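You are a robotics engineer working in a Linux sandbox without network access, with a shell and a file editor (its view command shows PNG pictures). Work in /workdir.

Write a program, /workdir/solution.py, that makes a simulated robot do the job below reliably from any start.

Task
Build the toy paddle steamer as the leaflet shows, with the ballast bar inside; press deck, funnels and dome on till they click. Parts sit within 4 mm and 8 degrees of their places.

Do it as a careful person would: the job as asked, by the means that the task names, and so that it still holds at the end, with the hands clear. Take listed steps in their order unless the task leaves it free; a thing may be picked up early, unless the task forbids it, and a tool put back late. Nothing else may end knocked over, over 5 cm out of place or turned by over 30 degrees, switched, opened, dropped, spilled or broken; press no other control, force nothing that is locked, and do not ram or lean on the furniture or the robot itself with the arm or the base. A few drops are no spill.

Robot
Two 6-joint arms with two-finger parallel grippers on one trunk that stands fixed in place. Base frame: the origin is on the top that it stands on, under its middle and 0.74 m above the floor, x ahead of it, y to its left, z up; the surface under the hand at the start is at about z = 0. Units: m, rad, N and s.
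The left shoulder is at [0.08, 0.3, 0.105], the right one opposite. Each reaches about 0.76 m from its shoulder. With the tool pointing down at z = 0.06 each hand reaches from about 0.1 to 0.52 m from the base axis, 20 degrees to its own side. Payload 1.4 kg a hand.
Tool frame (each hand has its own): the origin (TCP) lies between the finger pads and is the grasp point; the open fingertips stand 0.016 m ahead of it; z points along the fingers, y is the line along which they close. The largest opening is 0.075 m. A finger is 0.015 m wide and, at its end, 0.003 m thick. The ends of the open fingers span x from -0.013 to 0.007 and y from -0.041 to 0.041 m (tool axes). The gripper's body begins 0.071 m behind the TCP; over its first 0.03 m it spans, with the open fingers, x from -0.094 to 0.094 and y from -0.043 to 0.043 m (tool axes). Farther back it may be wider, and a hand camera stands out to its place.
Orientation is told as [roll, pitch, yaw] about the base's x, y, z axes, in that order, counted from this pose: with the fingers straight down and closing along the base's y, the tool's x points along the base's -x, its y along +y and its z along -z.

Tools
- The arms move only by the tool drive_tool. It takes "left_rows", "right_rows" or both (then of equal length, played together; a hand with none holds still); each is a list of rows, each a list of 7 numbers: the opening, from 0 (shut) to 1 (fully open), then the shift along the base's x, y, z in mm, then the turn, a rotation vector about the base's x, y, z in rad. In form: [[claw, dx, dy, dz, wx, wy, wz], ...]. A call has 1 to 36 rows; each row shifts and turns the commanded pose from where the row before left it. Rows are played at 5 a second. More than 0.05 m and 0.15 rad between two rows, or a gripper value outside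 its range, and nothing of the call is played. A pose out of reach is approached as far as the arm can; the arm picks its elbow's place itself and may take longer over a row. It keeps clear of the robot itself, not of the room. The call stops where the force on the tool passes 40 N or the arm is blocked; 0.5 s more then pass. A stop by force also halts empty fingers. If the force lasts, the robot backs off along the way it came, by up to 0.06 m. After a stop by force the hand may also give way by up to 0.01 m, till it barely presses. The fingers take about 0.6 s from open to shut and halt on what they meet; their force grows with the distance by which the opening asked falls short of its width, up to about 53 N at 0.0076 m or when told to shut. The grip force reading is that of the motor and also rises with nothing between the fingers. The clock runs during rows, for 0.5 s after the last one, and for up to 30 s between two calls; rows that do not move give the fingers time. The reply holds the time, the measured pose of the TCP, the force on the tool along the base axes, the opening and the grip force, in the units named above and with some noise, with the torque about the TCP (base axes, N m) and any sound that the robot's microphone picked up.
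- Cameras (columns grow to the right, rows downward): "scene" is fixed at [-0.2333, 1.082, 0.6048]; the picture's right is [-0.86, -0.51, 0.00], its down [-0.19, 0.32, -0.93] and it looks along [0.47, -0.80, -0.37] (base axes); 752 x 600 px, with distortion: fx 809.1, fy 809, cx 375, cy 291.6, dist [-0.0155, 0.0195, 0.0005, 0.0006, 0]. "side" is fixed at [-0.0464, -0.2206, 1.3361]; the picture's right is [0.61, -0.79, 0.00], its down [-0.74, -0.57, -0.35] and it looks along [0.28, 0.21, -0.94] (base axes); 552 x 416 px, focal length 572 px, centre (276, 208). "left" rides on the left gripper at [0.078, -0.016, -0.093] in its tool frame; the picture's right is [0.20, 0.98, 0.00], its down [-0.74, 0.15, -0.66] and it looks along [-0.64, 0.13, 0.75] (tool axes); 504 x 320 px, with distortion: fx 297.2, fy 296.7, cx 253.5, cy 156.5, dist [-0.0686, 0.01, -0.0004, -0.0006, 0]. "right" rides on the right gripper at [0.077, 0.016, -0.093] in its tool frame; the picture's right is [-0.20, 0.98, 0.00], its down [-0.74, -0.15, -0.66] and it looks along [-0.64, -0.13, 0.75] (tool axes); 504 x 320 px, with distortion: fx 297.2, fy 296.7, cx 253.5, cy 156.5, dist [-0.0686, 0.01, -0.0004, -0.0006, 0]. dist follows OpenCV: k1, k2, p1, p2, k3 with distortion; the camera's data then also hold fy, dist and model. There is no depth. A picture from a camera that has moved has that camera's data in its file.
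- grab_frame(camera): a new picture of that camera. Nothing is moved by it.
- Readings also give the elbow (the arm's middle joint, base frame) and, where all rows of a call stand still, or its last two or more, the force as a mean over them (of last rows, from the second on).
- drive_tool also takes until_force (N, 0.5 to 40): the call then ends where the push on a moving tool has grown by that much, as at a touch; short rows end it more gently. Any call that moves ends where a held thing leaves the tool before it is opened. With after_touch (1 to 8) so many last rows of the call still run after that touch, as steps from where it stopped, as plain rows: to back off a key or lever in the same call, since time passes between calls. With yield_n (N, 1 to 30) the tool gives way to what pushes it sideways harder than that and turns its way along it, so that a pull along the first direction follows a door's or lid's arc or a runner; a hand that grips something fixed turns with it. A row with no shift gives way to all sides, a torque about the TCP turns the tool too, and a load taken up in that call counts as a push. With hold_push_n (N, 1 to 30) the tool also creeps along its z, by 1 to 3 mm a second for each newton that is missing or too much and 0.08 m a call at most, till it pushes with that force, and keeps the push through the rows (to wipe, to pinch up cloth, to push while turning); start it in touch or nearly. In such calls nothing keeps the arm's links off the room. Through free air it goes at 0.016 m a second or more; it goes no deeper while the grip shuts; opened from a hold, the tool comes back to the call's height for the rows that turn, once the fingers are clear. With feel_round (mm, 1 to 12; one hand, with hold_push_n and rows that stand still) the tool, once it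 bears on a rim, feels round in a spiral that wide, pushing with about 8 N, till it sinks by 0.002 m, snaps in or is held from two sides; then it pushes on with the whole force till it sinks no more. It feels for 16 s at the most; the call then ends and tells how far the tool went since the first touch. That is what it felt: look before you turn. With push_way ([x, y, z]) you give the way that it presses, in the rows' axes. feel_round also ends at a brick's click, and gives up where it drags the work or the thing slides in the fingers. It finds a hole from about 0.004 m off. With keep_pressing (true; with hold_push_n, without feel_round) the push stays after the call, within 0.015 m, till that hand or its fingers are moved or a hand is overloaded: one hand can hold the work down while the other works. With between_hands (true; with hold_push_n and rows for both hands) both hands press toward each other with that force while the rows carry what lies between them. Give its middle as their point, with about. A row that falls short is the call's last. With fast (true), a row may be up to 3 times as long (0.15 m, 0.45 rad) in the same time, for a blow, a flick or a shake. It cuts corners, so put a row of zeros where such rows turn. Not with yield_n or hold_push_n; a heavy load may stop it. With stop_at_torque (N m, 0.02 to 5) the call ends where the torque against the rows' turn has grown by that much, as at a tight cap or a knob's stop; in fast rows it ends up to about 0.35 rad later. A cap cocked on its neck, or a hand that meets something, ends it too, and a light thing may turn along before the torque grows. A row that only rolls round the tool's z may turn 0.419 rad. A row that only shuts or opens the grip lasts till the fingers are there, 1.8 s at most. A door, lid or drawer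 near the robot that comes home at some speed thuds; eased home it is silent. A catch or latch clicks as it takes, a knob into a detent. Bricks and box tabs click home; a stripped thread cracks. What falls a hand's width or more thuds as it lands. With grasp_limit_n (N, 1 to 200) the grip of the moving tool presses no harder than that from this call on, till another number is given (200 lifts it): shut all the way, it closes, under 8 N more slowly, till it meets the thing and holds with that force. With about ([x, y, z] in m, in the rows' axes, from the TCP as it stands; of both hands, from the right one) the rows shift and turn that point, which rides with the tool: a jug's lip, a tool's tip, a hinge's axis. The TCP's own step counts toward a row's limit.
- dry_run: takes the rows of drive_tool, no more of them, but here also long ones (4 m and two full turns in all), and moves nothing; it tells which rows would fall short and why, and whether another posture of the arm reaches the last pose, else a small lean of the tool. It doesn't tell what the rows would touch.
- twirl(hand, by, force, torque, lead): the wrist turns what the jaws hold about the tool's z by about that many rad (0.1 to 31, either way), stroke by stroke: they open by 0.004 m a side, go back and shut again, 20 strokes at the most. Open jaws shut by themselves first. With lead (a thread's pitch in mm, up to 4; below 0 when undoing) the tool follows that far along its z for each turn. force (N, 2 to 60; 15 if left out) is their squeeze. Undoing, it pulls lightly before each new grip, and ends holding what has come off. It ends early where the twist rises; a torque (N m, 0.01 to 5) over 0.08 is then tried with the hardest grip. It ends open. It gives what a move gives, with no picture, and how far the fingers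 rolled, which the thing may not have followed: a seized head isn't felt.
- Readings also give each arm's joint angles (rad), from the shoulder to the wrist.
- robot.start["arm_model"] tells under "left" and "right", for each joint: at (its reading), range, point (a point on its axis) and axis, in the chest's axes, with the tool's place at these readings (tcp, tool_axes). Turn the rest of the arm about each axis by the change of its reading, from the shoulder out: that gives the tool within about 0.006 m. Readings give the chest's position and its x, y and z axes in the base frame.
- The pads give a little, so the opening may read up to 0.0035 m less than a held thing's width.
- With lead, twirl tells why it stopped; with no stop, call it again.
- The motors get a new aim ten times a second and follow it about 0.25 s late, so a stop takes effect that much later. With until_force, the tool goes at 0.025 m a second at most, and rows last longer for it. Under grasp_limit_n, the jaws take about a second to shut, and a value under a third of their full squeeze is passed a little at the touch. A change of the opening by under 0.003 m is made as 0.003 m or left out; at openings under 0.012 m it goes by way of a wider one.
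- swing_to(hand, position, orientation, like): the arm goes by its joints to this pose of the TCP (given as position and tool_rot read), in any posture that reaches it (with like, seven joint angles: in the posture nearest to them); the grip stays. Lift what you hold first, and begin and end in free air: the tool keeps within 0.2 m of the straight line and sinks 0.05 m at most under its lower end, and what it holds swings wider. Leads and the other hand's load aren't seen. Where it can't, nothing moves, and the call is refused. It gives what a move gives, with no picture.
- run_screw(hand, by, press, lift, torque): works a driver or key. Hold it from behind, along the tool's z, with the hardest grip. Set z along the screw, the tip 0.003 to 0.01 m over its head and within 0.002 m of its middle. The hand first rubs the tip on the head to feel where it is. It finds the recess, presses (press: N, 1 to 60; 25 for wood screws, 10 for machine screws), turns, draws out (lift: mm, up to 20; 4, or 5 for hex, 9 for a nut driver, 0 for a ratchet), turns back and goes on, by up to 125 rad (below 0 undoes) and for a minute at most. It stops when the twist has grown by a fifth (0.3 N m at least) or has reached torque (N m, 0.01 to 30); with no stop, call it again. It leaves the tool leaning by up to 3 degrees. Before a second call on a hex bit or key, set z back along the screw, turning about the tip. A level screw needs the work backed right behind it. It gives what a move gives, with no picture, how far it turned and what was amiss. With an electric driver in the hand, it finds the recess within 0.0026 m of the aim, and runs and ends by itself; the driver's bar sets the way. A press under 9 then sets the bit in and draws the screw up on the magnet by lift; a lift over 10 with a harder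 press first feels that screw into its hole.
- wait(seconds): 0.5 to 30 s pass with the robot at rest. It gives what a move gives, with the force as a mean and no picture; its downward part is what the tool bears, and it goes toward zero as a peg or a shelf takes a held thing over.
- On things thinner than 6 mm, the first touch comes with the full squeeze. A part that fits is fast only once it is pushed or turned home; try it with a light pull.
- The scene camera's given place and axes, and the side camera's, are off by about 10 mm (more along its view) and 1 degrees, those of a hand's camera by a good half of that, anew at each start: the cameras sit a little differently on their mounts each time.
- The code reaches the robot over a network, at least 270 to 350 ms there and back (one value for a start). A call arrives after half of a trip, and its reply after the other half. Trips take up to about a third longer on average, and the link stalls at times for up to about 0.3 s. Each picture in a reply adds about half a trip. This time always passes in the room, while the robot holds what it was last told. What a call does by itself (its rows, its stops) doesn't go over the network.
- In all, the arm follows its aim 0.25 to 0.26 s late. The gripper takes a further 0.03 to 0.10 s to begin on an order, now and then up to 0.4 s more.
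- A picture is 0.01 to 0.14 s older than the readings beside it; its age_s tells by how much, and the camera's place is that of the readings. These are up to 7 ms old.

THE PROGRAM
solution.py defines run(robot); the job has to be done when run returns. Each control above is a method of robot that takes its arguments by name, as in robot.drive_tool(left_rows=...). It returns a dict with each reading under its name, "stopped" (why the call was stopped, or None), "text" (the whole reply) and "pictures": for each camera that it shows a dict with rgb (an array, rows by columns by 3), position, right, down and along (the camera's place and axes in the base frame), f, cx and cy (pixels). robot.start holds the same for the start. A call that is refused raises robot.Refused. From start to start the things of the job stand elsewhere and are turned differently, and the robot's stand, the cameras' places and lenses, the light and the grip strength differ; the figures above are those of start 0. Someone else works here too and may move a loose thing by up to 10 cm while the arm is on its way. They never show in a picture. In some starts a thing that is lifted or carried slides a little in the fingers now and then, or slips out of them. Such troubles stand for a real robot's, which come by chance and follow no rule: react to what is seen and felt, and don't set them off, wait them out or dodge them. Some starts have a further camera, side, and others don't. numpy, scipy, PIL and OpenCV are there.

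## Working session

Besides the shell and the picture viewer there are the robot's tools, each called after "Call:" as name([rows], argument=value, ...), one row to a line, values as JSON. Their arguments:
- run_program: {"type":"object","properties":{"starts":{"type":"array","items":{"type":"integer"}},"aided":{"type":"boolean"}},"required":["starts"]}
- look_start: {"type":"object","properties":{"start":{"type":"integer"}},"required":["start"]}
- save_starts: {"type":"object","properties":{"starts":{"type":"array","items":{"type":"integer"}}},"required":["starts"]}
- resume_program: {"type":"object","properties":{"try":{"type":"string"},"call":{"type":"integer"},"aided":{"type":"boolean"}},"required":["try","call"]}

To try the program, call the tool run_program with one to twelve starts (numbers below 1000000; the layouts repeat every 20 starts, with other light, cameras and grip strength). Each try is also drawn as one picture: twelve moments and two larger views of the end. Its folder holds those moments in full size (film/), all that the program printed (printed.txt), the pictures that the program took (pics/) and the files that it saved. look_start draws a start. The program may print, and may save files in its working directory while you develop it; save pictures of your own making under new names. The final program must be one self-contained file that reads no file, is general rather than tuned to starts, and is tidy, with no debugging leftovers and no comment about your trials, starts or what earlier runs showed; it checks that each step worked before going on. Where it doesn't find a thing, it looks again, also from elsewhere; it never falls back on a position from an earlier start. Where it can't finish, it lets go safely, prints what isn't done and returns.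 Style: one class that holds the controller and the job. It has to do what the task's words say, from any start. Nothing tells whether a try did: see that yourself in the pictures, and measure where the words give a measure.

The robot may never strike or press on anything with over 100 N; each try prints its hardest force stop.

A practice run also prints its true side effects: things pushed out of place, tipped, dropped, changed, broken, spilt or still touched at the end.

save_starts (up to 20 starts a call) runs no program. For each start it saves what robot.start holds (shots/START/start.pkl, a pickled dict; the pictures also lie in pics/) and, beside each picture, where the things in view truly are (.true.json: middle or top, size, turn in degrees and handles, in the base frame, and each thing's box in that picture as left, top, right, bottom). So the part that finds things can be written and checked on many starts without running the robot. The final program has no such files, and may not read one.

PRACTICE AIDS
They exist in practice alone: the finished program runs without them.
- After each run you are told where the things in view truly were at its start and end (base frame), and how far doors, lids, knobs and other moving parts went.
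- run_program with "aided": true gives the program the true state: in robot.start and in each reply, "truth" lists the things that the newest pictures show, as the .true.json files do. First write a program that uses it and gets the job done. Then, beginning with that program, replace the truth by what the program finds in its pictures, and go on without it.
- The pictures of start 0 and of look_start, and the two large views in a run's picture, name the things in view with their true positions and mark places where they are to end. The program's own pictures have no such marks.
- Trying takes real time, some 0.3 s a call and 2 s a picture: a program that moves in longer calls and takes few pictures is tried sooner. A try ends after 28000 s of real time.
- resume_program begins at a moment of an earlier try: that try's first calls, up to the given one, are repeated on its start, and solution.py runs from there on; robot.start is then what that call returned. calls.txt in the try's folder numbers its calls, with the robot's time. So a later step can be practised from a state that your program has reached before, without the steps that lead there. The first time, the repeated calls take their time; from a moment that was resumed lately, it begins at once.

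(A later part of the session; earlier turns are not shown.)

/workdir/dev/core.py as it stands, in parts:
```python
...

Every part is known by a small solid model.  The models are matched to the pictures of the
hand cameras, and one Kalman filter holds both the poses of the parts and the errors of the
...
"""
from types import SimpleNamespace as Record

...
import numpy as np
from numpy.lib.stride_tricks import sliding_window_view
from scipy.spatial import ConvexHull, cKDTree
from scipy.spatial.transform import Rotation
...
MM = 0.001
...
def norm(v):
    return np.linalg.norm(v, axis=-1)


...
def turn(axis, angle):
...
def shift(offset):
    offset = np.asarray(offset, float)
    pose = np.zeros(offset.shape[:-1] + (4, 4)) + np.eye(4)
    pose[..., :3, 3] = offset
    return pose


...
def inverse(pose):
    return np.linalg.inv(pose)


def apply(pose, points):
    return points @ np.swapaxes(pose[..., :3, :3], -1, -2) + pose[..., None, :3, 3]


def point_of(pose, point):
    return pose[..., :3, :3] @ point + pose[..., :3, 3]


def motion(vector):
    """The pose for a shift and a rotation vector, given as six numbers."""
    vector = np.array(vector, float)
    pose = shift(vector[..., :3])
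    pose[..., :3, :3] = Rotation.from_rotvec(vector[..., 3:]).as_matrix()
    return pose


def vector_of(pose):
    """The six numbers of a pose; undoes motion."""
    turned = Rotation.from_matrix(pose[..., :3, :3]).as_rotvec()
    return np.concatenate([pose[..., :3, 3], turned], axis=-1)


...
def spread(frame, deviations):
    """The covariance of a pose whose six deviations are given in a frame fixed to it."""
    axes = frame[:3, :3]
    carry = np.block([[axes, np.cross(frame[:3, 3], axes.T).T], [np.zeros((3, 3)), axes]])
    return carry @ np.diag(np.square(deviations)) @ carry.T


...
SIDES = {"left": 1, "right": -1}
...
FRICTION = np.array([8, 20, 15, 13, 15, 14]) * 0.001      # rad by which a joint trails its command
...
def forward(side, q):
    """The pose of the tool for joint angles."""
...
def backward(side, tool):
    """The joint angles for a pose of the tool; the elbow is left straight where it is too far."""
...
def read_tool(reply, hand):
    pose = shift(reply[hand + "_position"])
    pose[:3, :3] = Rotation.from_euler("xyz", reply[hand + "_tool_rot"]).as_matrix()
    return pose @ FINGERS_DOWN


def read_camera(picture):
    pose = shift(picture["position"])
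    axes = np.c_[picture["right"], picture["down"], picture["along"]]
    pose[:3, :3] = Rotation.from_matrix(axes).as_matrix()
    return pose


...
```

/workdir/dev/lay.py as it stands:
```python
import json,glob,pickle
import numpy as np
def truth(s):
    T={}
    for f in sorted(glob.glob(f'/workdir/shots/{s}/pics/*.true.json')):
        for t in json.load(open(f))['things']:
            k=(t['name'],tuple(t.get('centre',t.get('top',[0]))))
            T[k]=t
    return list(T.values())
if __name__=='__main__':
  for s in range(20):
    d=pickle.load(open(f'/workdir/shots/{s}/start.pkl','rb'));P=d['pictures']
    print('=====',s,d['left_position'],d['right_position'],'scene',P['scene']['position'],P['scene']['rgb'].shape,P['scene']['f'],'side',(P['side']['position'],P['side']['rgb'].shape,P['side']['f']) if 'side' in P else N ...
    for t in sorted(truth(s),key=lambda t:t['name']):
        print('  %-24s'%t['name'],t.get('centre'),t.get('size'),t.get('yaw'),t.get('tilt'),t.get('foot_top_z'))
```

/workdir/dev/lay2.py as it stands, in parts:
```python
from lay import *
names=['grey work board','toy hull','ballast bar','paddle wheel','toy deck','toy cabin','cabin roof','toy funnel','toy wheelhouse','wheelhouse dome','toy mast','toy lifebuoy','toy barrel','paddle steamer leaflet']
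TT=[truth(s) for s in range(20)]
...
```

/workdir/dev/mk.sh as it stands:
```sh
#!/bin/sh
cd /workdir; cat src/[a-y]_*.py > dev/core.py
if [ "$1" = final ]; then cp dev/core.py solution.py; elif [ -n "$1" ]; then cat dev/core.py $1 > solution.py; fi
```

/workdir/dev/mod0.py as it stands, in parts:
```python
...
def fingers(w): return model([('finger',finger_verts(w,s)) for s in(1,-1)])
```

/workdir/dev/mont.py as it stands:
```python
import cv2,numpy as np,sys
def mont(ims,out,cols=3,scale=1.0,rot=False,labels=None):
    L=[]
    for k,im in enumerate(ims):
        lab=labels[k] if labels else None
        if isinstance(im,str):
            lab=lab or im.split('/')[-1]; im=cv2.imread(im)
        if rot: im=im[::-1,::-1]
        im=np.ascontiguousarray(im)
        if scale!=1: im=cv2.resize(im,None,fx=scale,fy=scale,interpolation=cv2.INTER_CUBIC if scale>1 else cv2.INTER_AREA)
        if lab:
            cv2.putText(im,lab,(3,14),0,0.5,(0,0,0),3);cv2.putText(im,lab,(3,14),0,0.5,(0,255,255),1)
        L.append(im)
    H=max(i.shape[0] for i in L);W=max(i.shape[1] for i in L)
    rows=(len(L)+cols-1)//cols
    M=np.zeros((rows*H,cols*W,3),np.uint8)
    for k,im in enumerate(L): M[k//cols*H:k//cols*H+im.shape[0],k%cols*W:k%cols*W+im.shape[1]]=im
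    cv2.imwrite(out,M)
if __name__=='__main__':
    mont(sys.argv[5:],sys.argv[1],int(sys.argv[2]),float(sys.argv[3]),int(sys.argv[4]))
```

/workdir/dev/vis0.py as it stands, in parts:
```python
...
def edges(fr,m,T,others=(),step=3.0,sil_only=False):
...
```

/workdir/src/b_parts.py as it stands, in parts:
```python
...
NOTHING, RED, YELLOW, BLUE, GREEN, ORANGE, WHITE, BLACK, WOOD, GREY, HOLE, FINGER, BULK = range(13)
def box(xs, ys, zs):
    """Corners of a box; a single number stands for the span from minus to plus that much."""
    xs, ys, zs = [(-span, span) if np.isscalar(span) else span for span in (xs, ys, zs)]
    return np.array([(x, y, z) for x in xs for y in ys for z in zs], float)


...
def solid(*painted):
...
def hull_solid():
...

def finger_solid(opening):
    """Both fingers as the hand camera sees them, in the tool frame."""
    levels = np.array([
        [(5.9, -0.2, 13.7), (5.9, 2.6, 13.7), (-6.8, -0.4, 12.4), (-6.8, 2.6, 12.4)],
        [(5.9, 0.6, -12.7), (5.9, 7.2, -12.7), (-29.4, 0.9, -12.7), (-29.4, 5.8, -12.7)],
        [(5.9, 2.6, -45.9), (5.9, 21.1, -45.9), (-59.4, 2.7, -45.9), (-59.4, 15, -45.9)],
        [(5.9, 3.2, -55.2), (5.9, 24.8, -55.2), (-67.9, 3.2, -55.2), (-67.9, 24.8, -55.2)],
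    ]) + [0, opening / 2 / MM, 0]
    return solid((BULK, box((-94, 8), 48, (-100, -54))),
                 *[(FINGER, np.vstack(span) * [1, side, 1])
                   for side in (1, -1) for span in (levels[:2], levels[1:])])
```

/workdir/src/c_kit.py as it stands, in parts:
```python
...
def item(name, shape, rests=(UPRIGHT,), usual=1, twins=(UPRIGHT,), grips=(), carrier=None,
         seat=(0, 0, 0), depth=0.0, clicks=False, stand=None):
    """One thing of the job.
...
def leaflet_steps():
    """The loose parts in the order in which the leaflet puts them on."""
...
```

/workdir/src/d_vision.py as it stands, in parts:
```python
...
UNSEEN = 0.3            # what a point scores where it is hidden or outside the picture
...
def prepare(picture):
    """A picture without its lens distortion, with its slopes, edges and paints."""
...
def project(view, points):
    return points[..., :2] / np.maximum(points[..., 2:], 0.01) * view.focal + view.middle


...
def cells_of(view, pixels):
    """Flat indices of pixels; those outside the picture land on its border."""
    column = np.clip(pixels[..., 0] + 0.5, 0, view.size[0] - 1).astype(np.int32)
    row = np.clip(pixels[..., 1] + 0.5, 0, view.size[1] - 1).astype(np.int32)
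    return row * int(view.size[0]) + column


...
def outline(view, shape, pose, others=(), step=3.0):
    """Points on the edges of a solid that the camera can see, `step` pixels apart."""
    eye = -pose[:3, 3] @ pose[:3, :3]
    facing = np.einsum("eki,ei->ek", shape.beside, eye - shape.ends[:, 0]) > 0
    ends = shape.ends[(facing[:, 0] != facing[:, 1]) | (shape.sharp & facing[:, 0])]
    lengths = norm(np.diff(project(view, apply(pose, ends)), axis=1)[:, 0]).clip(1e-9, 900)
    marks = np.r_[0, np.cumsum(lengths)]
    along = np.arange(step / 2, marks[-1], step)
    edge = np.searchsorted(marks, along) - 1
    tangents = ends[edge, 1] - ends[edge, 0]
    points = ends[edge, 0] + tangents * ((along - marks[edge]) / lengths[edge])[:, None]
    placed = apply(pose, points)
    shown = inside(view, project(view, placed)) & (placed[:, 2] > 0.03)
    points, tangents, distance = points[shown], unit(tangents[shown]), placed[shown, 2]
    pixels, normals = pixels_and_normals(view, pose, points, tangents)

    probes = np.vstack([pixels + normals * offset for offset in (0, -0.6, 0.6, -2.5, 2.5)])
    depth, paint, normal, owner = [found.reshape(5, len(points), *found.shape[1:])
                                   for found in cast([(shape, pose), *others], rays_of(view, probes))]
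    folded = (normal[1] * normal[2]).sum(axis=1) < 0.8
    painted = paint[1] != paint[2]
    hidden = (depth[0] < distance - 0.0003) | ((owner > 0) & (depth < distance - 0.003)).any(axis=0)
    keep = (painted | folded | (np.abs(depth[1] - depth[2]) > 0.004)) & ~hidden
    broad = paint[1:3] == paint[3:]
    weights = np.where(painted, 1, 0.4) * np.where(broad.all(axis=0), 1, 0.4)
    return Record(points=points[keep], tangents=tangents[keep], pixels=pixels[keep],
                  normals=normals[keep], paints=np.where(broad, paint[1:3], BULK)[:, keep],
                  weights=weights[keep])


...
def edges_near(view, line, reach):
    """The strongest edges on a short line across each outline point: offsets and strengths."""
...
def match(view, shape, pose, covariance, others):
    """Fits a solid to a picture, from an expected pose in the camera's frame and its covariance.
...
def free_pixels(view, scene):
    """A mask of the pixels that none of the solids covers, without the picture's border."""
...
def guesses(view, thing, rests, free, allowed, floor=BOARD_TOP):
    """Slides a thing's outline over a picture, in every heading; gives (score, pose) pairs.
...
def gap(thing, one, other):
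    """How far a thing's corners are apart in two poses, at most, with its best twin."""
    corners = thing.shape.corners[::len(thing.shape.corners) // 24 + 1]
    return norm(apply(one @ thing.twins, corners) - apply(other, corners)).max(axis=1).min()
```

```bash
cd /workdir && cat > src/e_filter.py <<'EOF'
# ---------------------------------------------------------------------------------------------
# The controller and the job
# ---------------------------------------------------------------------------------------------

# Standard deviations in m and rad, for the six numbers of a pose or for the six joints.
JOINT_OFFSET = np.array([25, 25, 25, 40, 40, 40]) * 0.001
JOINT_PLAY = np.array([1.2, 1.2, 1.2, 2, 2, 2]) * 0.001
BACKLASH = np.array([2.5, 1, 0.5, 1.5, 1.5, 1]) * 0.001
FOOT_OFFSET = np.array([8, 8, 6, 15, 15, 1]) * 0.001
CAMERA_OFFSET = np.array([3.5, 3.5, 8, 9, 9, 9]) * 0.001
MODEL_ERROR = np.array([0.15, 0.15, 0.15, 1.5, 1.5, 1.5]) * 0.001
VIEW_ERROR = np.array([2.5, 2.5, 1.5, 6, 6, 6]) * 0.001
LYING_FLAT = np.array([4, 4, 0.2, 3, 3, 120]) * 0.001
LYING_ANYHOW = np.array([4, 4, 4, 220, 220, 120]) * 0.001
NUDGED = np.array([7, 7, 0.1, 1, 1, 100]) * 0.001

IN_SIGHT = 0.45         # share of its outline that has to be found for a thing to count as seen


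class SteamerBuilder:
    """Keeps track of the arms and the parts, moves the arms and builds the steamer."""

    def __init__(self, robot):
        self.robot = robot
        self.state, self.covariance = np.zeros(0), np.zeros((0, 0))
        self.arms = [self.new_arm(hand) for hand in SIDES]
        self.board = item("work board", solid((GREY, box(*BOARD_HALF / MM, (0, BOARD_TOP / MM)))))
        self.hull = item("hull", hull_solid())
        self.parts = leaflet_steps()
        self.things = [self.hull, *self.parts, self.board]
        named = {thing.name: thing for thing in self.things}
        for thing in self.things:
            thing.carrier = named.get(thing.carrier)
            thing.slot, thing.parent, thing.local = self.new_slot(np.zeros((6, 6))), None, None
        self.fixtures = []
        self.read(robot.start)

    # -----------------------------------------------------------------------------------------
    # What is known: a tree of frames, each with six numbers in one Kalman filter
    # -----------------------------------------------------------------------------------------

    def new_slot(self, covariance):
        self.state = np.r_[self.state, np.zeros(6)]
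        self.covariance = block_diag(self.covariance, covariance)
        return slice(len(self.state) - 6, len(self.state))

    def new_arm(self, hand):
        def frame(parent, local, covariance):
            return Record(parent=parent, local=local, slot=self.new_slot(covariance))

        side, tool = SIDES[hand], read_tool(self.robot.start, hand)
        arm = frame(None, np.eye(4), spread(shift([0.06, 0.3 * side, 0.105]), FOOT_OFFSET))
        arm.hand, arm.side, arm.command, arm.claw = hand, side, backward(side, tool), 1.0
        arm.offset, arm.play, arm.backlash = [self.new_slot(np.diag(deviations**2))
                                              for deviations in (JOINT_OFFSET, JOINT_PLAY, BACKLASH)]
        mount = inverse(tool) @ read_camera(self.robot.start["pictures"][hand])
        arm.camera = frame(arm, mount, np.diag(CAMERA_OFFSET**2))
        arm.fingers = frame(arm, np.eye(4), np.diag(MODEL_ERROR**2))
        arm.looked_from = arm.command
        arm.lag = np.array([FRICTION, FRICTION])
        return arm

    def read(self, reply):
        for arm in self.arms:
            arm.q = backward(arm.side, read_tool(reply, arm.hand))
            arm.opening = reply[arm.hand + "_width"]

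    def joint_errors(self, arm, state):
        """How far the joints truly are from their readings."""
        pulled = np.clip((arm.command - arm.q) / FRICTION, -1, 1)
        return (state[..., arm.offset] + state[..., arm.play]
                - pulled * (BACKLASH + state[..., arm.backlash]))

    def pose_of(self, frame, state=None):
        """The true pose of a thing, a camera or an arm's tool, as well as it is known."""
        if frame is None:
            return np.eye(4)
        state = self.state if state is None else state
        pose = self.pose_of(frame.parent, state) @ frame.local @ motion(state[..., frame.slot])
        if hasattr(frame, "hand"):
            pose = pose @ forward(frame.side, frame.q + self.joint_errors(frame, state))
        return pose

    def between(self, one, other):
        """The pose of one frame in another, and how it changes with the filter's state."""
        count = len(self.state)
        states = self.state + 1e-5 * np.eye(count + 1, count, -1)
        poses = inverse(self.pose_of(one, states)) @ self.pose_of(other, states)
        return poses[0], vector_of(inverse(poses[0]) @ poses[1:]).T / 1e-5

    def put(self, thing, parent, pose, deviations, axes=None):
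        """Starts afresh with a thing: it is at about this pose, and goes with that parent."""
        thing.parent, thing.local = parent, inverse(self.pose_of(parent)) @ pose
        self.state[thing.slot] = self.covariance[thing.slot] = self.covariance[:, thing.slot] = 0
        self.unsettle(thing, deviations, axes)

    def unsettle(self, thing, deviations, axes=None):
        """Allows for a thing having moved by about so much."""
        self.covariance[thing.slot, thing.slot] += leeway(thing, self.pose_of(thing), deviations, axes)

    def known(self):
        return [thing for thing in self.things if thing.local is not None]

    def scene(self, view, without=None):
        """The solids in a view with their poses in the camera's frame."""
        to_camera = inverse(view.camera)
        solids = [(thing.shape, to_camera @ self.pose_of(thing))
                  for thing in self.known() if thing is not without and thing is not self.board]
        solids += [(shape, to_camera @ self.pose_of(self.board) @ pose) for shape, pose in self.fixtures]
        return solids if without is view.arm.fingers else solids + [view.fingers]

    def track(self, view, thing, moved=None, axes=None):
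        """Matches a thing in the newest view and learns from it; tells whether it is there.

        Gives None if too little of it can be seen.  If it is not where it should be, it is
        looked for as far off as `moved` allows.
        """
        camera = view.arm.camera
        expected, slopes = self.between(camera, thing)
        others, noise = self.scene(view, thing), np.diag(MODEL_ERROR**2)
        doubt = slopes @ self.covariance @ slopes.T + noise
        fit = match(view, thing.shape, expected, doubt, others)
        if fit is None:
            return None
        if moved is not None and merit(fit) < 0.7:
            wider = doubt + leeway(thing, self.pose_of(thing), moved, axes)
            other = match(view, thing.shape, expected, wider, others)
            if other and merit(other) > max(merit(fit) + 0.1, IN_SIGHT):
                self.unsettle(thing, moved, axes)
                fit = other
        thing.fit = fit
        if merit(fit) < IN_SIGHT:
            return False
        before = self.state.copy()
        for _ in range(2):
            expected, slopes = self.between(camera, thing)
            shared = self.covariance @ slopes.T
            doubt = slopes @ shared + noise
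            change = vector_of(inverse(expected) @ fit.pose) + slopes @ (self.state - before)
            self.state = before + shared @ np.linalg.solve(doubt, change)
        learned = shared @ np.linalg.solve(np.eye(6) + fit.information @ doubt, fit.information) @ shared.T
        self.covariance -= (learned + learned.T) / 2
        view.camera = self.pose_of(camera)
        return True

    def new_view(self, arm, picture):
        """Makes a picture ready for matching; the joints' play has changed on the way here."""
        kept = 0.95 * np.exp(-norm(arm.q - arm.looked_from) / 0.6)
        arm.looked_from = arm.q
        self.state[arm.play] *= kept
        self.covariance[arm.play] *= kept
        self.covariance[:, arm.play] *= kept
        self.covariance[arm.play, arm.play] += (1 - kept**2) * np.diag(JOINT_PLAY**2)
        arm.fingers.shape = finger_solid(round(arm.opening, 4))
        view = prepare(picture)
        view.arm, view.camera = arm, self.pose_of(arm.camera)
        view.fingers = arm.fingers.shape, inverse(view.camera) @ self.pose_of(arm)
        return view

EOF
cat >> src/d_vision.py <<'EOF'
def merit(fit):
    """The share of the outline that was found, less a fine for being far from the expected."""
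    return fit.share - max(fit.surprise - 12, 0) / 80


def leeway(thing, pose, deviations, axes=None):
    """A covariance for a thing's pose, from deviations about its centre in the given axes."""
    frame = shift(thing.shape.centre)
    frame[:3, :3] = pose[:3, :3].T if axes is None else pose[:3, :3].T @ axes[:3, :3]
    covariance = spread(frame, deviations)
    if is_round(thing):
        covariance[5] = covariance[:, 5] = 0
    return covariance + 1e-10 * np.eye(6)


def is_round(thing):
    return len(thing.twins) >= len(ROUND)


EOF
python3 - <<'EOF'
s=open('/workdir/src/a_geo.py').read()
s=s.replace("from numpy.lib.stride_tricks import sliding_window_view\n","from scipy.linalg import block_diag\n").replace("from types import","from functools import lru_cache\nfrom types import")
open('/workdir/src/a_geo.py','w').write(s)
s=open('/workdir/src/b_parts.py').read()
s=s.replace("def finger_solid","@lru_cache(maxsize=8)\ndef finger_solid")
open('/workdir/src/b_parts.py','w').write(s)
EOF
cat > src/f_find.py <<'EOF'
    # -----------------------------------------------------------------------------------------
    # Finding things
    # -----------------------------------------------------------------------------------------

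    def on_board(self, points):
        """How far points are inside the work board's rim; below zero they are beside it."""
        if self.board.local is None:
            return np.ones(points.shape[:-1])
        board = self.pose_of(self.board)
        return (BOARD_HALF - np.abs((points - board[:3, 3]) @ board[:3, :2])).min(axis=-1)

    def ways_to_lie(self, thing, pose, eye):
        """For a guess made at the board's height: flat on it, flat on the table or aslant."""
        centre = point_of(pose, thing.shape.centre)
        down = (centre - eye) / (eye - centre)[2]
        rim = self.on_board(apply(pose, thing.shape.corners))
        ways = []
        if self.on_board(centre) > 0:
            ways.append((pose, LYING_FLAT))
        if rim.max() < 0.006:
            ways.append((shift(down * BOARD_TOP) @ pose, LYING_FLAT))
        if thing.stand or rim.min() < 0 < rim.max() + 0.006:
            ways.append((pose, LYING_ANYHOW))
        return ways

    def weigh(self, thing, pose, deviations, views):
        """Follows a guess through several views and adds up what speaks for it."""
        covariance = leeway(thing, pose, deviations)
        length = found = 0
        for view in views:
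            covariance = covariance + leeway(thing, pose, view.error)
            fit = match(view, thing.shape, inverse(view.camera) @ pose, covariance,
                        self.scene(view, thing))
            if fit:
                length, found = length + fit.length, found + fit.length * merit(fit)
                if merit(fit) > IN_SIGHT:
                    pose = view.camera @ fit.pose
                    covariance = inverse(inverse(covariance) + fit.information)
            if found <= 0.8 * IN_SIGHT * length:
                break
        return Record(pose=pose, deviations=deviations, share=found / (length + 4),
                      evidence=found - IN_SIGHT * length)

    def recognise(self, thing, views, rests, allowed, tries=4):
        """The poses at which the views may show a thing, the likeliest first."""
        tried = []
        for view in views:
            free = free_pixels(view, self.scene(view, thing))
            tried += [(*guess, view) for guess in guesses(view, thing, rests, free, allowed)]
        tried.sort(key=lambda guess: -guess[0])
        taken, results = [], []
        for score, pose, view in tried:
            if len(taken) == tries or score < max(UNSEEN, 0.7 * tried[0][0]):
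                break
            if all(gap(thing, pose, other) > 0.5 * thing.shape.radius for other in taken):
                taken.append(pose)
                in_turn = [view] + [other for other in views if other is not view]
                results += [self.weigh(thing, *way, in_turn)
                            for way in self.ways_to_lie(thing, pose, view.camera[:3, 3])]
        return sorted([result for result in results if result.evidence > 0],
                      key=lambda result: -result.evidence)

    def mosaic(self, views, points, measure):
        """The mean of a map of the views at points in space; zero where none shows them."""
        total, count = np.zeros((2, *points.shape[:-1]))
        for view in views:
            cells = cells_of(view, project(view, apply(inverse(view.camera), points)))
            shown = free_pixels(view, self.scene(view)).take(cells)
            total, count = total + shown * measure(view).take(cells), count + shown
        return total / np.maximum(count, 1)

    def find_furniture(self, views):
        """Finds the grey work board, and the leaflet that leans back from its far edge."""
        cell = 0.004
        floor = np.moveaxis(np.mgrid[0.1:0.7:cell, -0.7:0.7:cell, BOARD_TOP:1][..., 0], 0, -1)
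        grey = self.mosaic(views, floor, lambda view: 0.5 - np.maximum(
            view.paints[WOOD], view.rgb.max(axis=2) > 245))
        votes = cv2.blur(grey, tuple((2 * BOARD_HALF[::-1] / cell).astype(int)),
                         borderType=cv2.BORDER_CONSTANT)
        board = shift(floor.reshape(-1, 3)[votes.argmax()] * [1, 1, 0])
        self.put(self.board, None, board, np.array([5, 5, 0.1, 0.3, 0.3, 15]) * 0.001)

        leaning = shift([BOARD_HALF[0] + 0.003, 0, 0]) @ turn(Y, 0.47)
        sheet = np.moveaxis(np.mgrid[0:1, -0.6:0.6:cell, 0.03:0.15:cell][:, 0], 0, -1)
        printed = self.mosaic(views, apply(board @ leaning, sheet), lambda view: cv2.dilate(
            np.float32(view.edges.max(axis=0) > 0.8), np.ones((15, 15))) - 0.55)
        votes = np.convolve(printed.mean(axis=1), np.ones(int(0.42 / cell)), "same")
        self.leaflet = shift([0, sheet[votes.argmax(), 0, 1], 0]) @ leaning
        self.fixtures.append((solid((WHITE, box((0, 4), 215, (0, 305)))), self.leaflet))

EOF
cat > dev/viz.py <<'EOF'
import numpy as np,cv2
import core as C
from mont import mont
np.set_printoptions(precision=2,suppress=True,linewidth=200)
NAMES={'toy hull':'hull','toy deck':'deck','toy cabin':'cabin','cabin roof':'roof','toy wheelhouse':'wheelhouse','toy funnel':'funnel','wheelhouse dome':'dome','toy barrel':'barrel','toy lifebuoy':'lifebuoy','toy mast':'mast','paddle wheel':'paddle wheel','ballast bar':'ballast bar','grey work board':'work board'}
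def draw(b,view,scale=2,items=None):
    im=cv2.resize(np.clip(view.rgb,0,255).astype(np.uint8)[...,::-1],None,fx=scale,fy=scale,interpolation=cv2.INTER_CUBIC)
    if items is None:
        items=b.scene(view)
        if b.board.local is not None:items=items+[(b.board.shape,C.inverse(view.camera)@b.pose_of(b.board))]
    for i,(m,T) in enumerate(items):
        E=C.outline(view,m,T,items[:i]+items[i+1:],step=3/scale)
        for u,v in ((E.pixels+0.5)*scale-0.5).round().astype(int): im[v,u]=(255,255,0) if im[v,u].mean()<150 else (255,0,120)
    return im
def centre(b,t,pose=None): return C.point_of(b.pose_of(t) if pose is None else pose,t.shape.centre)
def tilt(T): return np.degrees(np.arccos(np.clip(T[2,2],-1,1)))
EOF
cat > dev/d1.py <<'EOF'
import sys,pickle,time
from viz import *
from core import *
from lay import truth
def load(s):
    S=pickle.load(open(f'/workdir/runs/008_start{s}/shots.pkl','rb'))
    start=dict(S[0]['st']);start['pictures']={x['cam']:x['pic'] for x in S[:2]}
    b=SteamerBuilder(Record(start=start))
    def view(i):
        x=S[i];b.read(x['st']);arm=b.arms[x['cam']=='right'];arm.command=x['qc'][x['cam']]
        v=b.new_view(arm,x['pic']);v.error=VIEW_ERROR;return v
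    return b,view
def calibrate(s,verbose=True):
    b,view=load(s);o=[];t0=time.time()
    for i in(0,1,2,9):
        v=view(i);r=b.track(v,v.arm.fingers,np.array([3,3,6,1,1,1])*.001,v.camera) if 0 else b.track(v,v.arm.fingers);f=v.arm.fingers.fit;o.append('%s%.2f/%.0f'%('' if r else '!',f.share,f.surprise))
    o.append('|')
    v=view(7);v.error=np.array([3,3,12,60,60,10])*.001
    R=b.recognise(b.hull,[v],b.hull.rests,lambda p:np.ones(len(p),bool))
    o.append(str([(round(r.share,2),round(r.evidence)) for r in R]).replace('np.float64',''))
    T=R[0].pose;T=shift([T[0,3],T[1,3],BOARD_TOP])@turn(Z,np.arctan2(T[1,0],T[0,0]))
    b.put(b.hull,None,T,np.array([20,20,.1,.3,.3,100])*.001)
    for i in(7,8,4,14,15,11):
        v=view(i);r=b.track(v,b.hull);f=b.hull.fit;o.append('%s%.2f/%.0f'%('' if r else '!',f.share,f.surprise))
    if verbose:print(s,*o,round(time.time()-t0,1))
    return b,view
if __name__=='__main__':
    ims=[]
    for s in (21,23,26,27,29,30,31,33,34,37):
        b,view=calibrate(s)
EOF
export OMP_NUM_THREADS=1; sh dev/mk.sh && cd dev && python3 d1.py
```

```text
21 0.69/5 0.68/3 !0.52/29 0.68/23 | [((0.52), 35)] 0.52/2 !0.44/18 0.61/3 0.70/2 0.59/9 0.58/3 2.4Traceback (most recent call last):
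  File "/workdir/dev/d1.py", line 30, in <module>
    b,view=calibrate(s)
           ~~~~~~~~~^^^
  File "/workdir/dev/d1.py", line 21, in calibrate
    T=R[0].pose;T=shift([T[0,3],T[1,3],BOARD_TOP])@turn(Z,np.arctan2(T[1,0],T[0,0]))
      ~^^^
IndexError: list index out of range
```

```bash
cd /workdir/dev && export OMP_NUM_THREADS=1 && cat > d2.py <<'EOF'
from d1 import *
ims=[]
for s in (21,23,26,27,29,30,31,33,34,37):
    b,view=load(s);o=[]
    for i in(0,1,2,9,7,14):
        v=view(i);r=b.track(v,v.arm.fingers);f=v.arm.fingers.fit;o.append('%s%.2f/%.0f'%('' if r else '!',f.share,f.surprise))
        if s in(21,23) and i in(1,9):ims.append(draw(b,v,2,[(v.fingers[0],f.pose)])[160:])
    print(s,*o,b.state[b.arms[0].camera.slot]*1000,b.state[b.arms[1].camera.slot]*1000,v.arm.opening)
    if s in(21,23):
        v=view(7);v.error=np.array([3,3,12,60,60,10])*.001
        G=sorted(guesses(v,b.hull,b.hull.rests,free_pixels(v,b.scene(v)),lambda p:np.ones(len(p),bool)),key=lambda g:-g[0])
        print([round(float(g[0]),2) for g in G[:8]])
        r=b.weigh(b.hull,G[0][1],LYING_FLAT,[v]);print(r.share)
        ims.append(draw(b,v,2,[(b.hull.shape,inverse(v.camera)@r.pose)]))
mont(ims,'../v/a.png',3,0.65)
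EOF
python3 d2.py
```

```text
21 0.69/5 0.68/3 !0.52/29 0.68/23 !0.58/24 !0.41/15 [-0.26  6.35  7.49 -6.31 -2.72  5.54] [ 0.98 -1.14 -5.48 10.87  2.6  10.1 ] 0.0
[0.59, 0.59, 0.55, 0.55, 0.54, 0.49, 0.49, 0.49]
0.515184875539688
23 0.69/3 0.70/8 !0.56/32 !0.65/32 !0.48/28 !0.47/35 [  0.03   0.26 -12.41  -6.08   3.15   0.97] [  4.12  -5.52   3.45 -11.29  11.28  -4.27] 0.0
[0.63, 0.62, 0.62, 0.61, 0.6, 0.58, 0.57, 0.56]
0.26646764180666027
26 0.69/5 0.70/3 !0.56/33 !0.68/34 !0.44/28 !0.39/39 [  0.6   -5.29 -10.85   1.63   1.36   5.89] [ 0.87 -5.34 -0.85 -0.72  7.22 -5.12] 0.0
27 0.76/8 0.65/3 !0.57/31 0.73/22 !0.54/28 0.47/13 [ 8.59 -2.31 -6.47 -1.94  7.3   2.68] [-3.19 -0.45 -6.84 -7.22  3.38 -3.01] 0.0
29 0.69/4 0.60/2 !0.56/33 !0.61/31 !0.48/32 !0.42/30 [ 3.57  4.25  1.65 -5.99 -5.74  4.03] [-1.42  3.04 -1.04 -0.63 -3.73 -6.11] 0.0
30 0.63/6 0.68/8 !0.52/32 0.59/16 !0.50/31 !0.39/10 [ -6.03   1.41  -3.25   3.58   0.39 -12.5 ] [ -7.59  -0.64 -13.39  -2.75   4.13  -3.46] 0.0
31 0.75/3 0.68/7 !0.58/32 !0.59/32 !0.53/33 !0.48/41 [-3.28  1.86  7.87  4.14 -7.72  3.92] [ -3.55  -6.79  -5.23   2.21   4.85 -11.3 ] 0.0
33 0.73/1 0.76/7 !0.55/42 0.67/27 !0.49/39 !0.38/14 [ 1.05 -3.61  0.63  0.38  0.12 -3.87] [ 1.43 -8.59  9.01  0.55 -7.64  5.89] 0.0
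34 0.67/1 0.68/9 !0.57/36 !0.59/31 !0.41/34 !0.40/26 [-0.86  2.15 -1.1   1.78 -5.67 -0.63] [ -3.11  -4.09 -15.53  -9.24  -7.28 -10.83] 0.0
37 0.75/5 0.66/2 !0.58/29 !0.51/17 !0.58/29 !0.43/25 [ 1.44  6.96  4.26  2.21  3.18 -0.61] [ 1.62  1.68 -4.82  3.11 -3.1  -6.  ] 0.0
```

View /workdir/v/a.png

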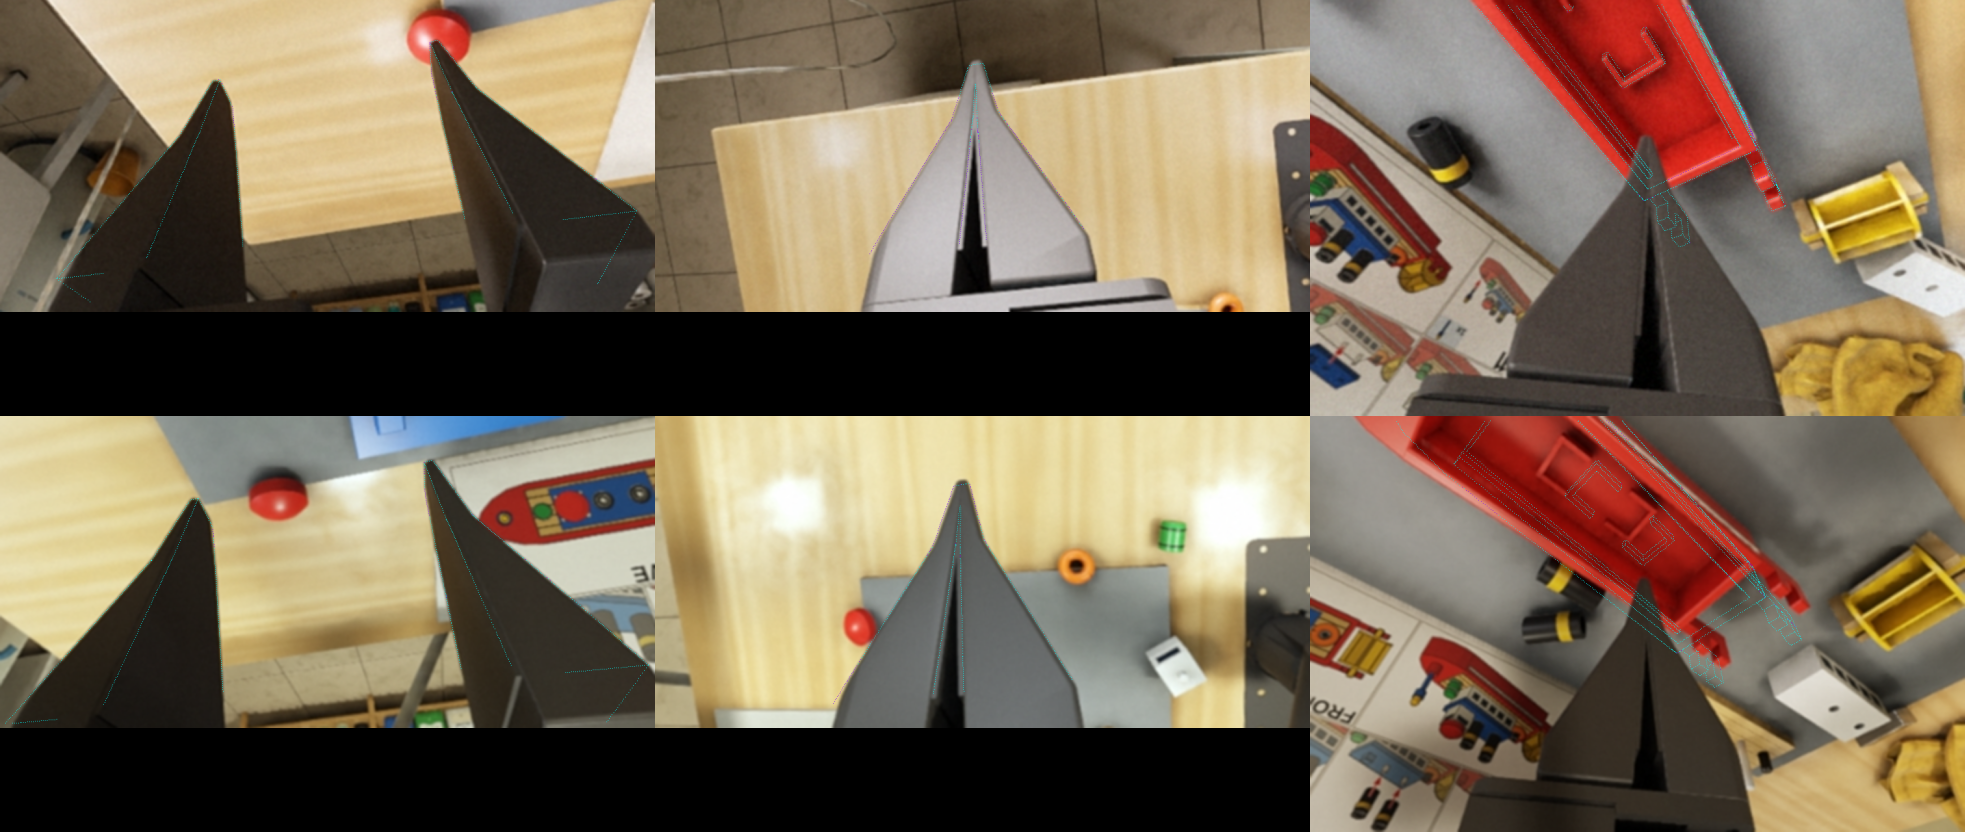

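```bash
cd /workdir && export OMP_NUM_THREADS=1 && python3 - <<'EOF'
s=open('src/d_vision.py').read()
s=s.replace("""    keep = (painted | folded | (np.abs(depth[1] - depth[2]) > 0.004)) & ~hidden
""","""    stepped = np.abs(depth[1] - depth[2]) > 0.004
    keep = (painted | (folded | stepped) & (paint[1] != FINGER)) & ~hidden
""")
open('src/d_vision.py','w').write(s)
s=open('src/b_parts.py').read()
s=s.replace("box((-94, 8), 48, (-100, -54))","box((-94, 5), 46, (-100, -55))")
open('src/b_parts.py','w').write(s)
EOF
sh dev/mk.sh; cd dev; python3 d2.py; python3 -c "
import pickle;P,m=pickle.load(open('fing.pkl','rb'));print({k:round(float(v),2) for k,v in P.items()})"
```

```text
21 0.74/6 0.73/3 !0.63/30 0.73/23 !0.63/26 0.51/14 [ 0.06  6.29  7.38 -7.48 -5.13  5.81] [ 1.09 -1.48 -5.5  10.38  1.91 11.23] 0.0
[0.59, 0.59, 0.55, 0.55, 0.55, 0.52, 0.49, 0.48]
0.5170861604548591
23 0.77/3 0.81/8 0.68/30 !0.71/33 0.62/8 !0.56/36 [ -0.58  -0.63 -12.15  -5.3    6.89  -0.95] [  3.96  -5.57   3.31 -12.16  12.36  -4.52] 0.0
[0.62, 0.62, 0.61, 0.61, 0.6, 0.58, 0.57, 0.56]
0.24423852111750552
26 0.80/5 0.80/3 !0.71/34 !0.71/36 !0.53/29 !0.49/40 [  0.66  -5.33 -10.95   0.91   0.98   5.98] [ 0.94 -5.36 -0.96 -1.39  6.9  -4.56] 0.0
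27 0.80/8 0.69/3 !0.66/32 0.77/22 !0.57/29 0.59/12 [ 8.64 -2.38 -6.64 -3.14  6.9   2.23] [-3.12 -0.47 -6.91 -7.42  2.81 -2.72] 0.0
29 0.78/4 0.69/2 !0.70/33 0.70/31 !0.60/31 0.53/10 [ 3.56  4.25  1.64 -5.96 -5.64  4.14] [-1.02  2.17 -1.   -0.02 -6.39 -4.47] 0.0
30 0.70/5 0.74/7 !0.61/31 0.73/14 !0.60/31 0.49/9 [ -5.5    1.35  -3.22   3.66  -2.98 -11.07] [ -7.45  -0.81 -13.32  -1.9    2.95  -2.87] 0.0
31 0.85/4 0.75/7 0.70/31 !0.62/31 0.60/12 !0.58/40 [-3.44  0.98  7.85  4.46 -6.65  2.96] [ -3.29  -6.81  -5.29   1.9    3.15 -10.46] 0.0
33 0.82/1 0.87/7 !0.67/44 0.77/28 !0.60/41 0.51/14 [ 1.23 -3.68  0.46 -0.84 -1.07 -3.65] [ 1.24 -8.93  9.01 -0.16 -5.95  5.7 ] 0.0
34 0.74/1 0.73/9 !0.69/38 0.70/30 !0.47/35 0.56/10 [-0.9   2.12 -1.23  0.94 -5.43 -1.03] [ -2.87  -5.1  -15.22  -9.    -8.89 -10.03] 0.0
37 0.81/4 0.73/2 !0.68/32 0.58/17 !0.61/32 0.55/11 [ 1.85  6.89  4.06  0.54  0.18 -0.18] [ 1.88  0.97 -4.79  3.48 -4.55 -5.48] 0.0
{'xf': 5.87, 'xb': -6.8, 'yt': 2.57, 'yi0': -0.16, 'yi1': -0.47, 'zt': 13.73, 'ztb': 12.38, 'zc': -12.65, 'yc': 7.21, 'zd': -55.24, 'yd': 24.84, 'xfd': 5.97, 'yid': 3.22, 'xbd': -67.92, 'yib': 3.18, 'ze': -62.0, 'zs': -45.85, 'ys': 21.06, 'ybs': 15.0, 'yic': 0.58}
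```

```bash
cd /workdir/dev && export OMP_NUM_THREADS=1 && cat > d3.py <<'EOF'
from d1 import *
ims=[]
for s,i0,i in((21,1,9),(27,0,4),(23,0,6)):
    b,view=load(s);v=view(i0);b.track(v,v.arm.fingers);v=view(i)
    ims.append(draw(b,v,4,[v.fingers])[400:,520:1440])
mont(ims,'../v/a.png',3,0.7)
EOF
python3 d3.py
```

```text
(no output)
```

View /workdir/v/a.png

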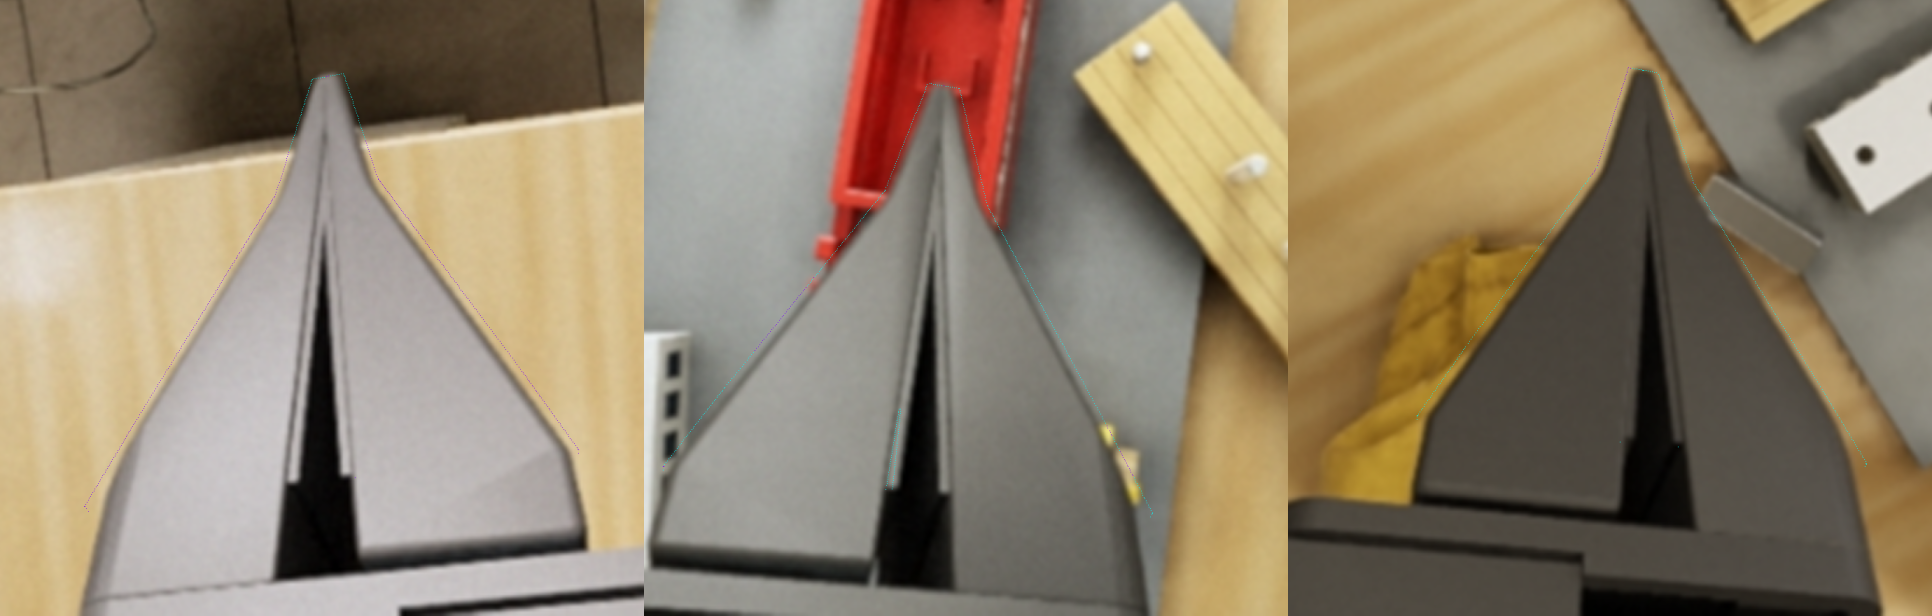

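```bash
cd /workdir/dev && export OMP_NUM_THREADS=1 && cat > d1.py <<'EOF'
import sys,pickle,time
from viz import *
from core import *
from lay import truth
def load(s):
    S=pickle.load(open(f'/workdir/runs/008_start{s}/shots.pkl','rb'))
    start=dict(S[0]['st']);start['pictures']={x['cam']:x['pic'] for x in S[:2]}
    b=SteamerBuilder(Record(start=start))
    def view(i):
        x=S[i];b.read(x['st']);arm=b.arms[x['cam']=='right'];arm.command=x['qc'][x['cam']]
        v=b.new_view(arm,x['pic']);v.error=VIEW_ERROR;v.truth=x['truth'];return v
    return b,view
def fs(r,f): return '-' if r is None else '%s%.2f/%.0f'%('' if r else '!',f.share,f.surprise)
def rs(R): return '['+' '.join('%.2f:%.0f%s'%(r.share,r.evidence,'' if r.deviations is LYING_FLAT else 't') for r in R[:4])+']'
def calibrate(s,verbose=True):
    b,view=load(s);o=[];t0=time.time()
    for i in(0,1):
        v=view(i);o.append(fs(b.track(v,v.arm.fingers),v.arm.fingers.fit))
    o.append('|')
    v=view(4);v.error=np.array([12,12,15,60,60,10])*.001
    R=b.recognise(b.hull,[v],b.hull.rests,lambda p:np.ones(len(p),bool));o.append(rs(R))
    T=R[0].pose;T=shift([T[0,3],T[1,3],BOARD_TOP])@turn(Z,np.arctan2(T[1,0],T[0,0]))
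    b.put(b.hull,None,T,np.array([20,20,.1,.3,.3,100])*.001);b.hv=[]
    for i in(4,7,8,11,14,15):
        v=view(i);o.append(fs(b.track(v,b.hull),b.hull.fit));b.hv.append(v)
    if verbose:print(s,*o,round(time.time()-t0,1))
    return b,view
ALL=(21,23,26,27,29,30,31,33,34,37)
if __name__=='__main__':
    ims=[]
    for s in ALL:
        try:b,view=calibrate(s);ims.append(draw(b,b.hv[4],1))
        except IndexError:print(s,'none')
    mont(ims,'../v/a.png',4,1)
EOF
python3 d1.py
```

```text
21 none
23 0.77/3 0.81/8 | [0.55:42 0.55:35] 0.54/5 0.57/12 0.61/6 0.51/4 0.64/17 0.56/8 1.8
26 0.80/5 0.80/3 | [0.56:46] 0.56/6 !0.62/28 !0.44/19 0.60/5 0.69/16 0.63/6 2.0
27 0.80/8 0.69/3 | [0.61:71 0.48:13] 0.61/5 !0.60/25 0.58/13 0.71/2 0.78/4 0.65/6 2.1
29 0.78/4 0.69/2 | [0.46:5 0.44:0] 0.46/4 !0.44/2 0.58/6 0.52/5 0.65/19 0.63/10 2.0
30 0.70/5 0.74/7 | [0.57:36] 0.58/5 0.56/8 !0.54/23 0.59/3 0.62/5 0.54/14 1.9
31 0.85/4 0.75/7 | [0.48:12] 0.47/1 0.56/5 !0.50/22 0.59/6 0.54/6 !0.57/33 1.7
33 0.82/1 0.87/7 | [0.52:29] 0.55/5 0.52/2 0.55/4 0.50/1 0.63/9 0.53/15 1.7
34 0.74/1 0.73/9 | [0.55:43 0.46:6] 0.56/5 0.49/8 0.67/9 0.56/7 0.69/14 0.65/9 1.8
37 0.81/4 0.73/2 | [0.55:34] 0.55/1 !0.43/25 0.59/5 0.53/2 0.59/16 0.53/9 1.6
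```

```bash
cd /workdir/dev && export OMP_NUM_THREADS=1 && cat >> viz.py <<'EOF'
def hits(view,shape,pose,others,scale=3,step=2):
    """outline points coloured by whether they are matched: green yes, blue no"""
    im=cv2.resize(np.clip(view.rgb,0,255).astype(np.uint8)[...,::-1],None,fx=scale,fy=scale,interpolation=cv2.INTER_CUBIC)
    E=C.outline(view,shape,pose,others,step=step)
    if not len(E.points):return im
    p,s=C.edges_near(view,E,3);f=(s*np.exp(-.5*(p/.8)**2)).sum(1)
    px=((E.pixels+0.5)*scale-0.5).round().astype(int)
    for (u,v),g in zip(px,f): im[v:v+2,u:u+2]=(0,255,0) if g>0.4 else (255,120,0)
    lo=np.maximum(px.min(0)-25,0);hi=px.max(0)+25
    return im[lo[1]:hi[1],lo[0]:hi[0]]
EOF
cat > d3.py <<'EOF'
from d1 import *
ims=[]
for s,i in((26,7),(31,15)):
    b,view=calibrate(s);v=view(i);b.unsettle(b.hull,np.array([3,3,3,20,20,20])*.001);print(fs(b.track(v,b.hull),b.hull.fit))
    ims.append(hits(v,b.hull.shape,b.hull.fit.pose,[v.fingers],4))
mont(ims,'../v/a.png',2,0.8,rot=True)
EOF
python3 d3.py
```

```text
26 0.80/5 0.80/3 | [0.56:46] 0.56/6 !0.62/28 !0.44/19 0.60/5 0.69/16 0.63/6 2.1
0.63/11
31 0.85/4 0.75/7 | [0.48:12] 0.47/1 0.56/5 !0.50/22 0.59/6 0.54/6 !0.57/33 1.9
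0.60/4
```

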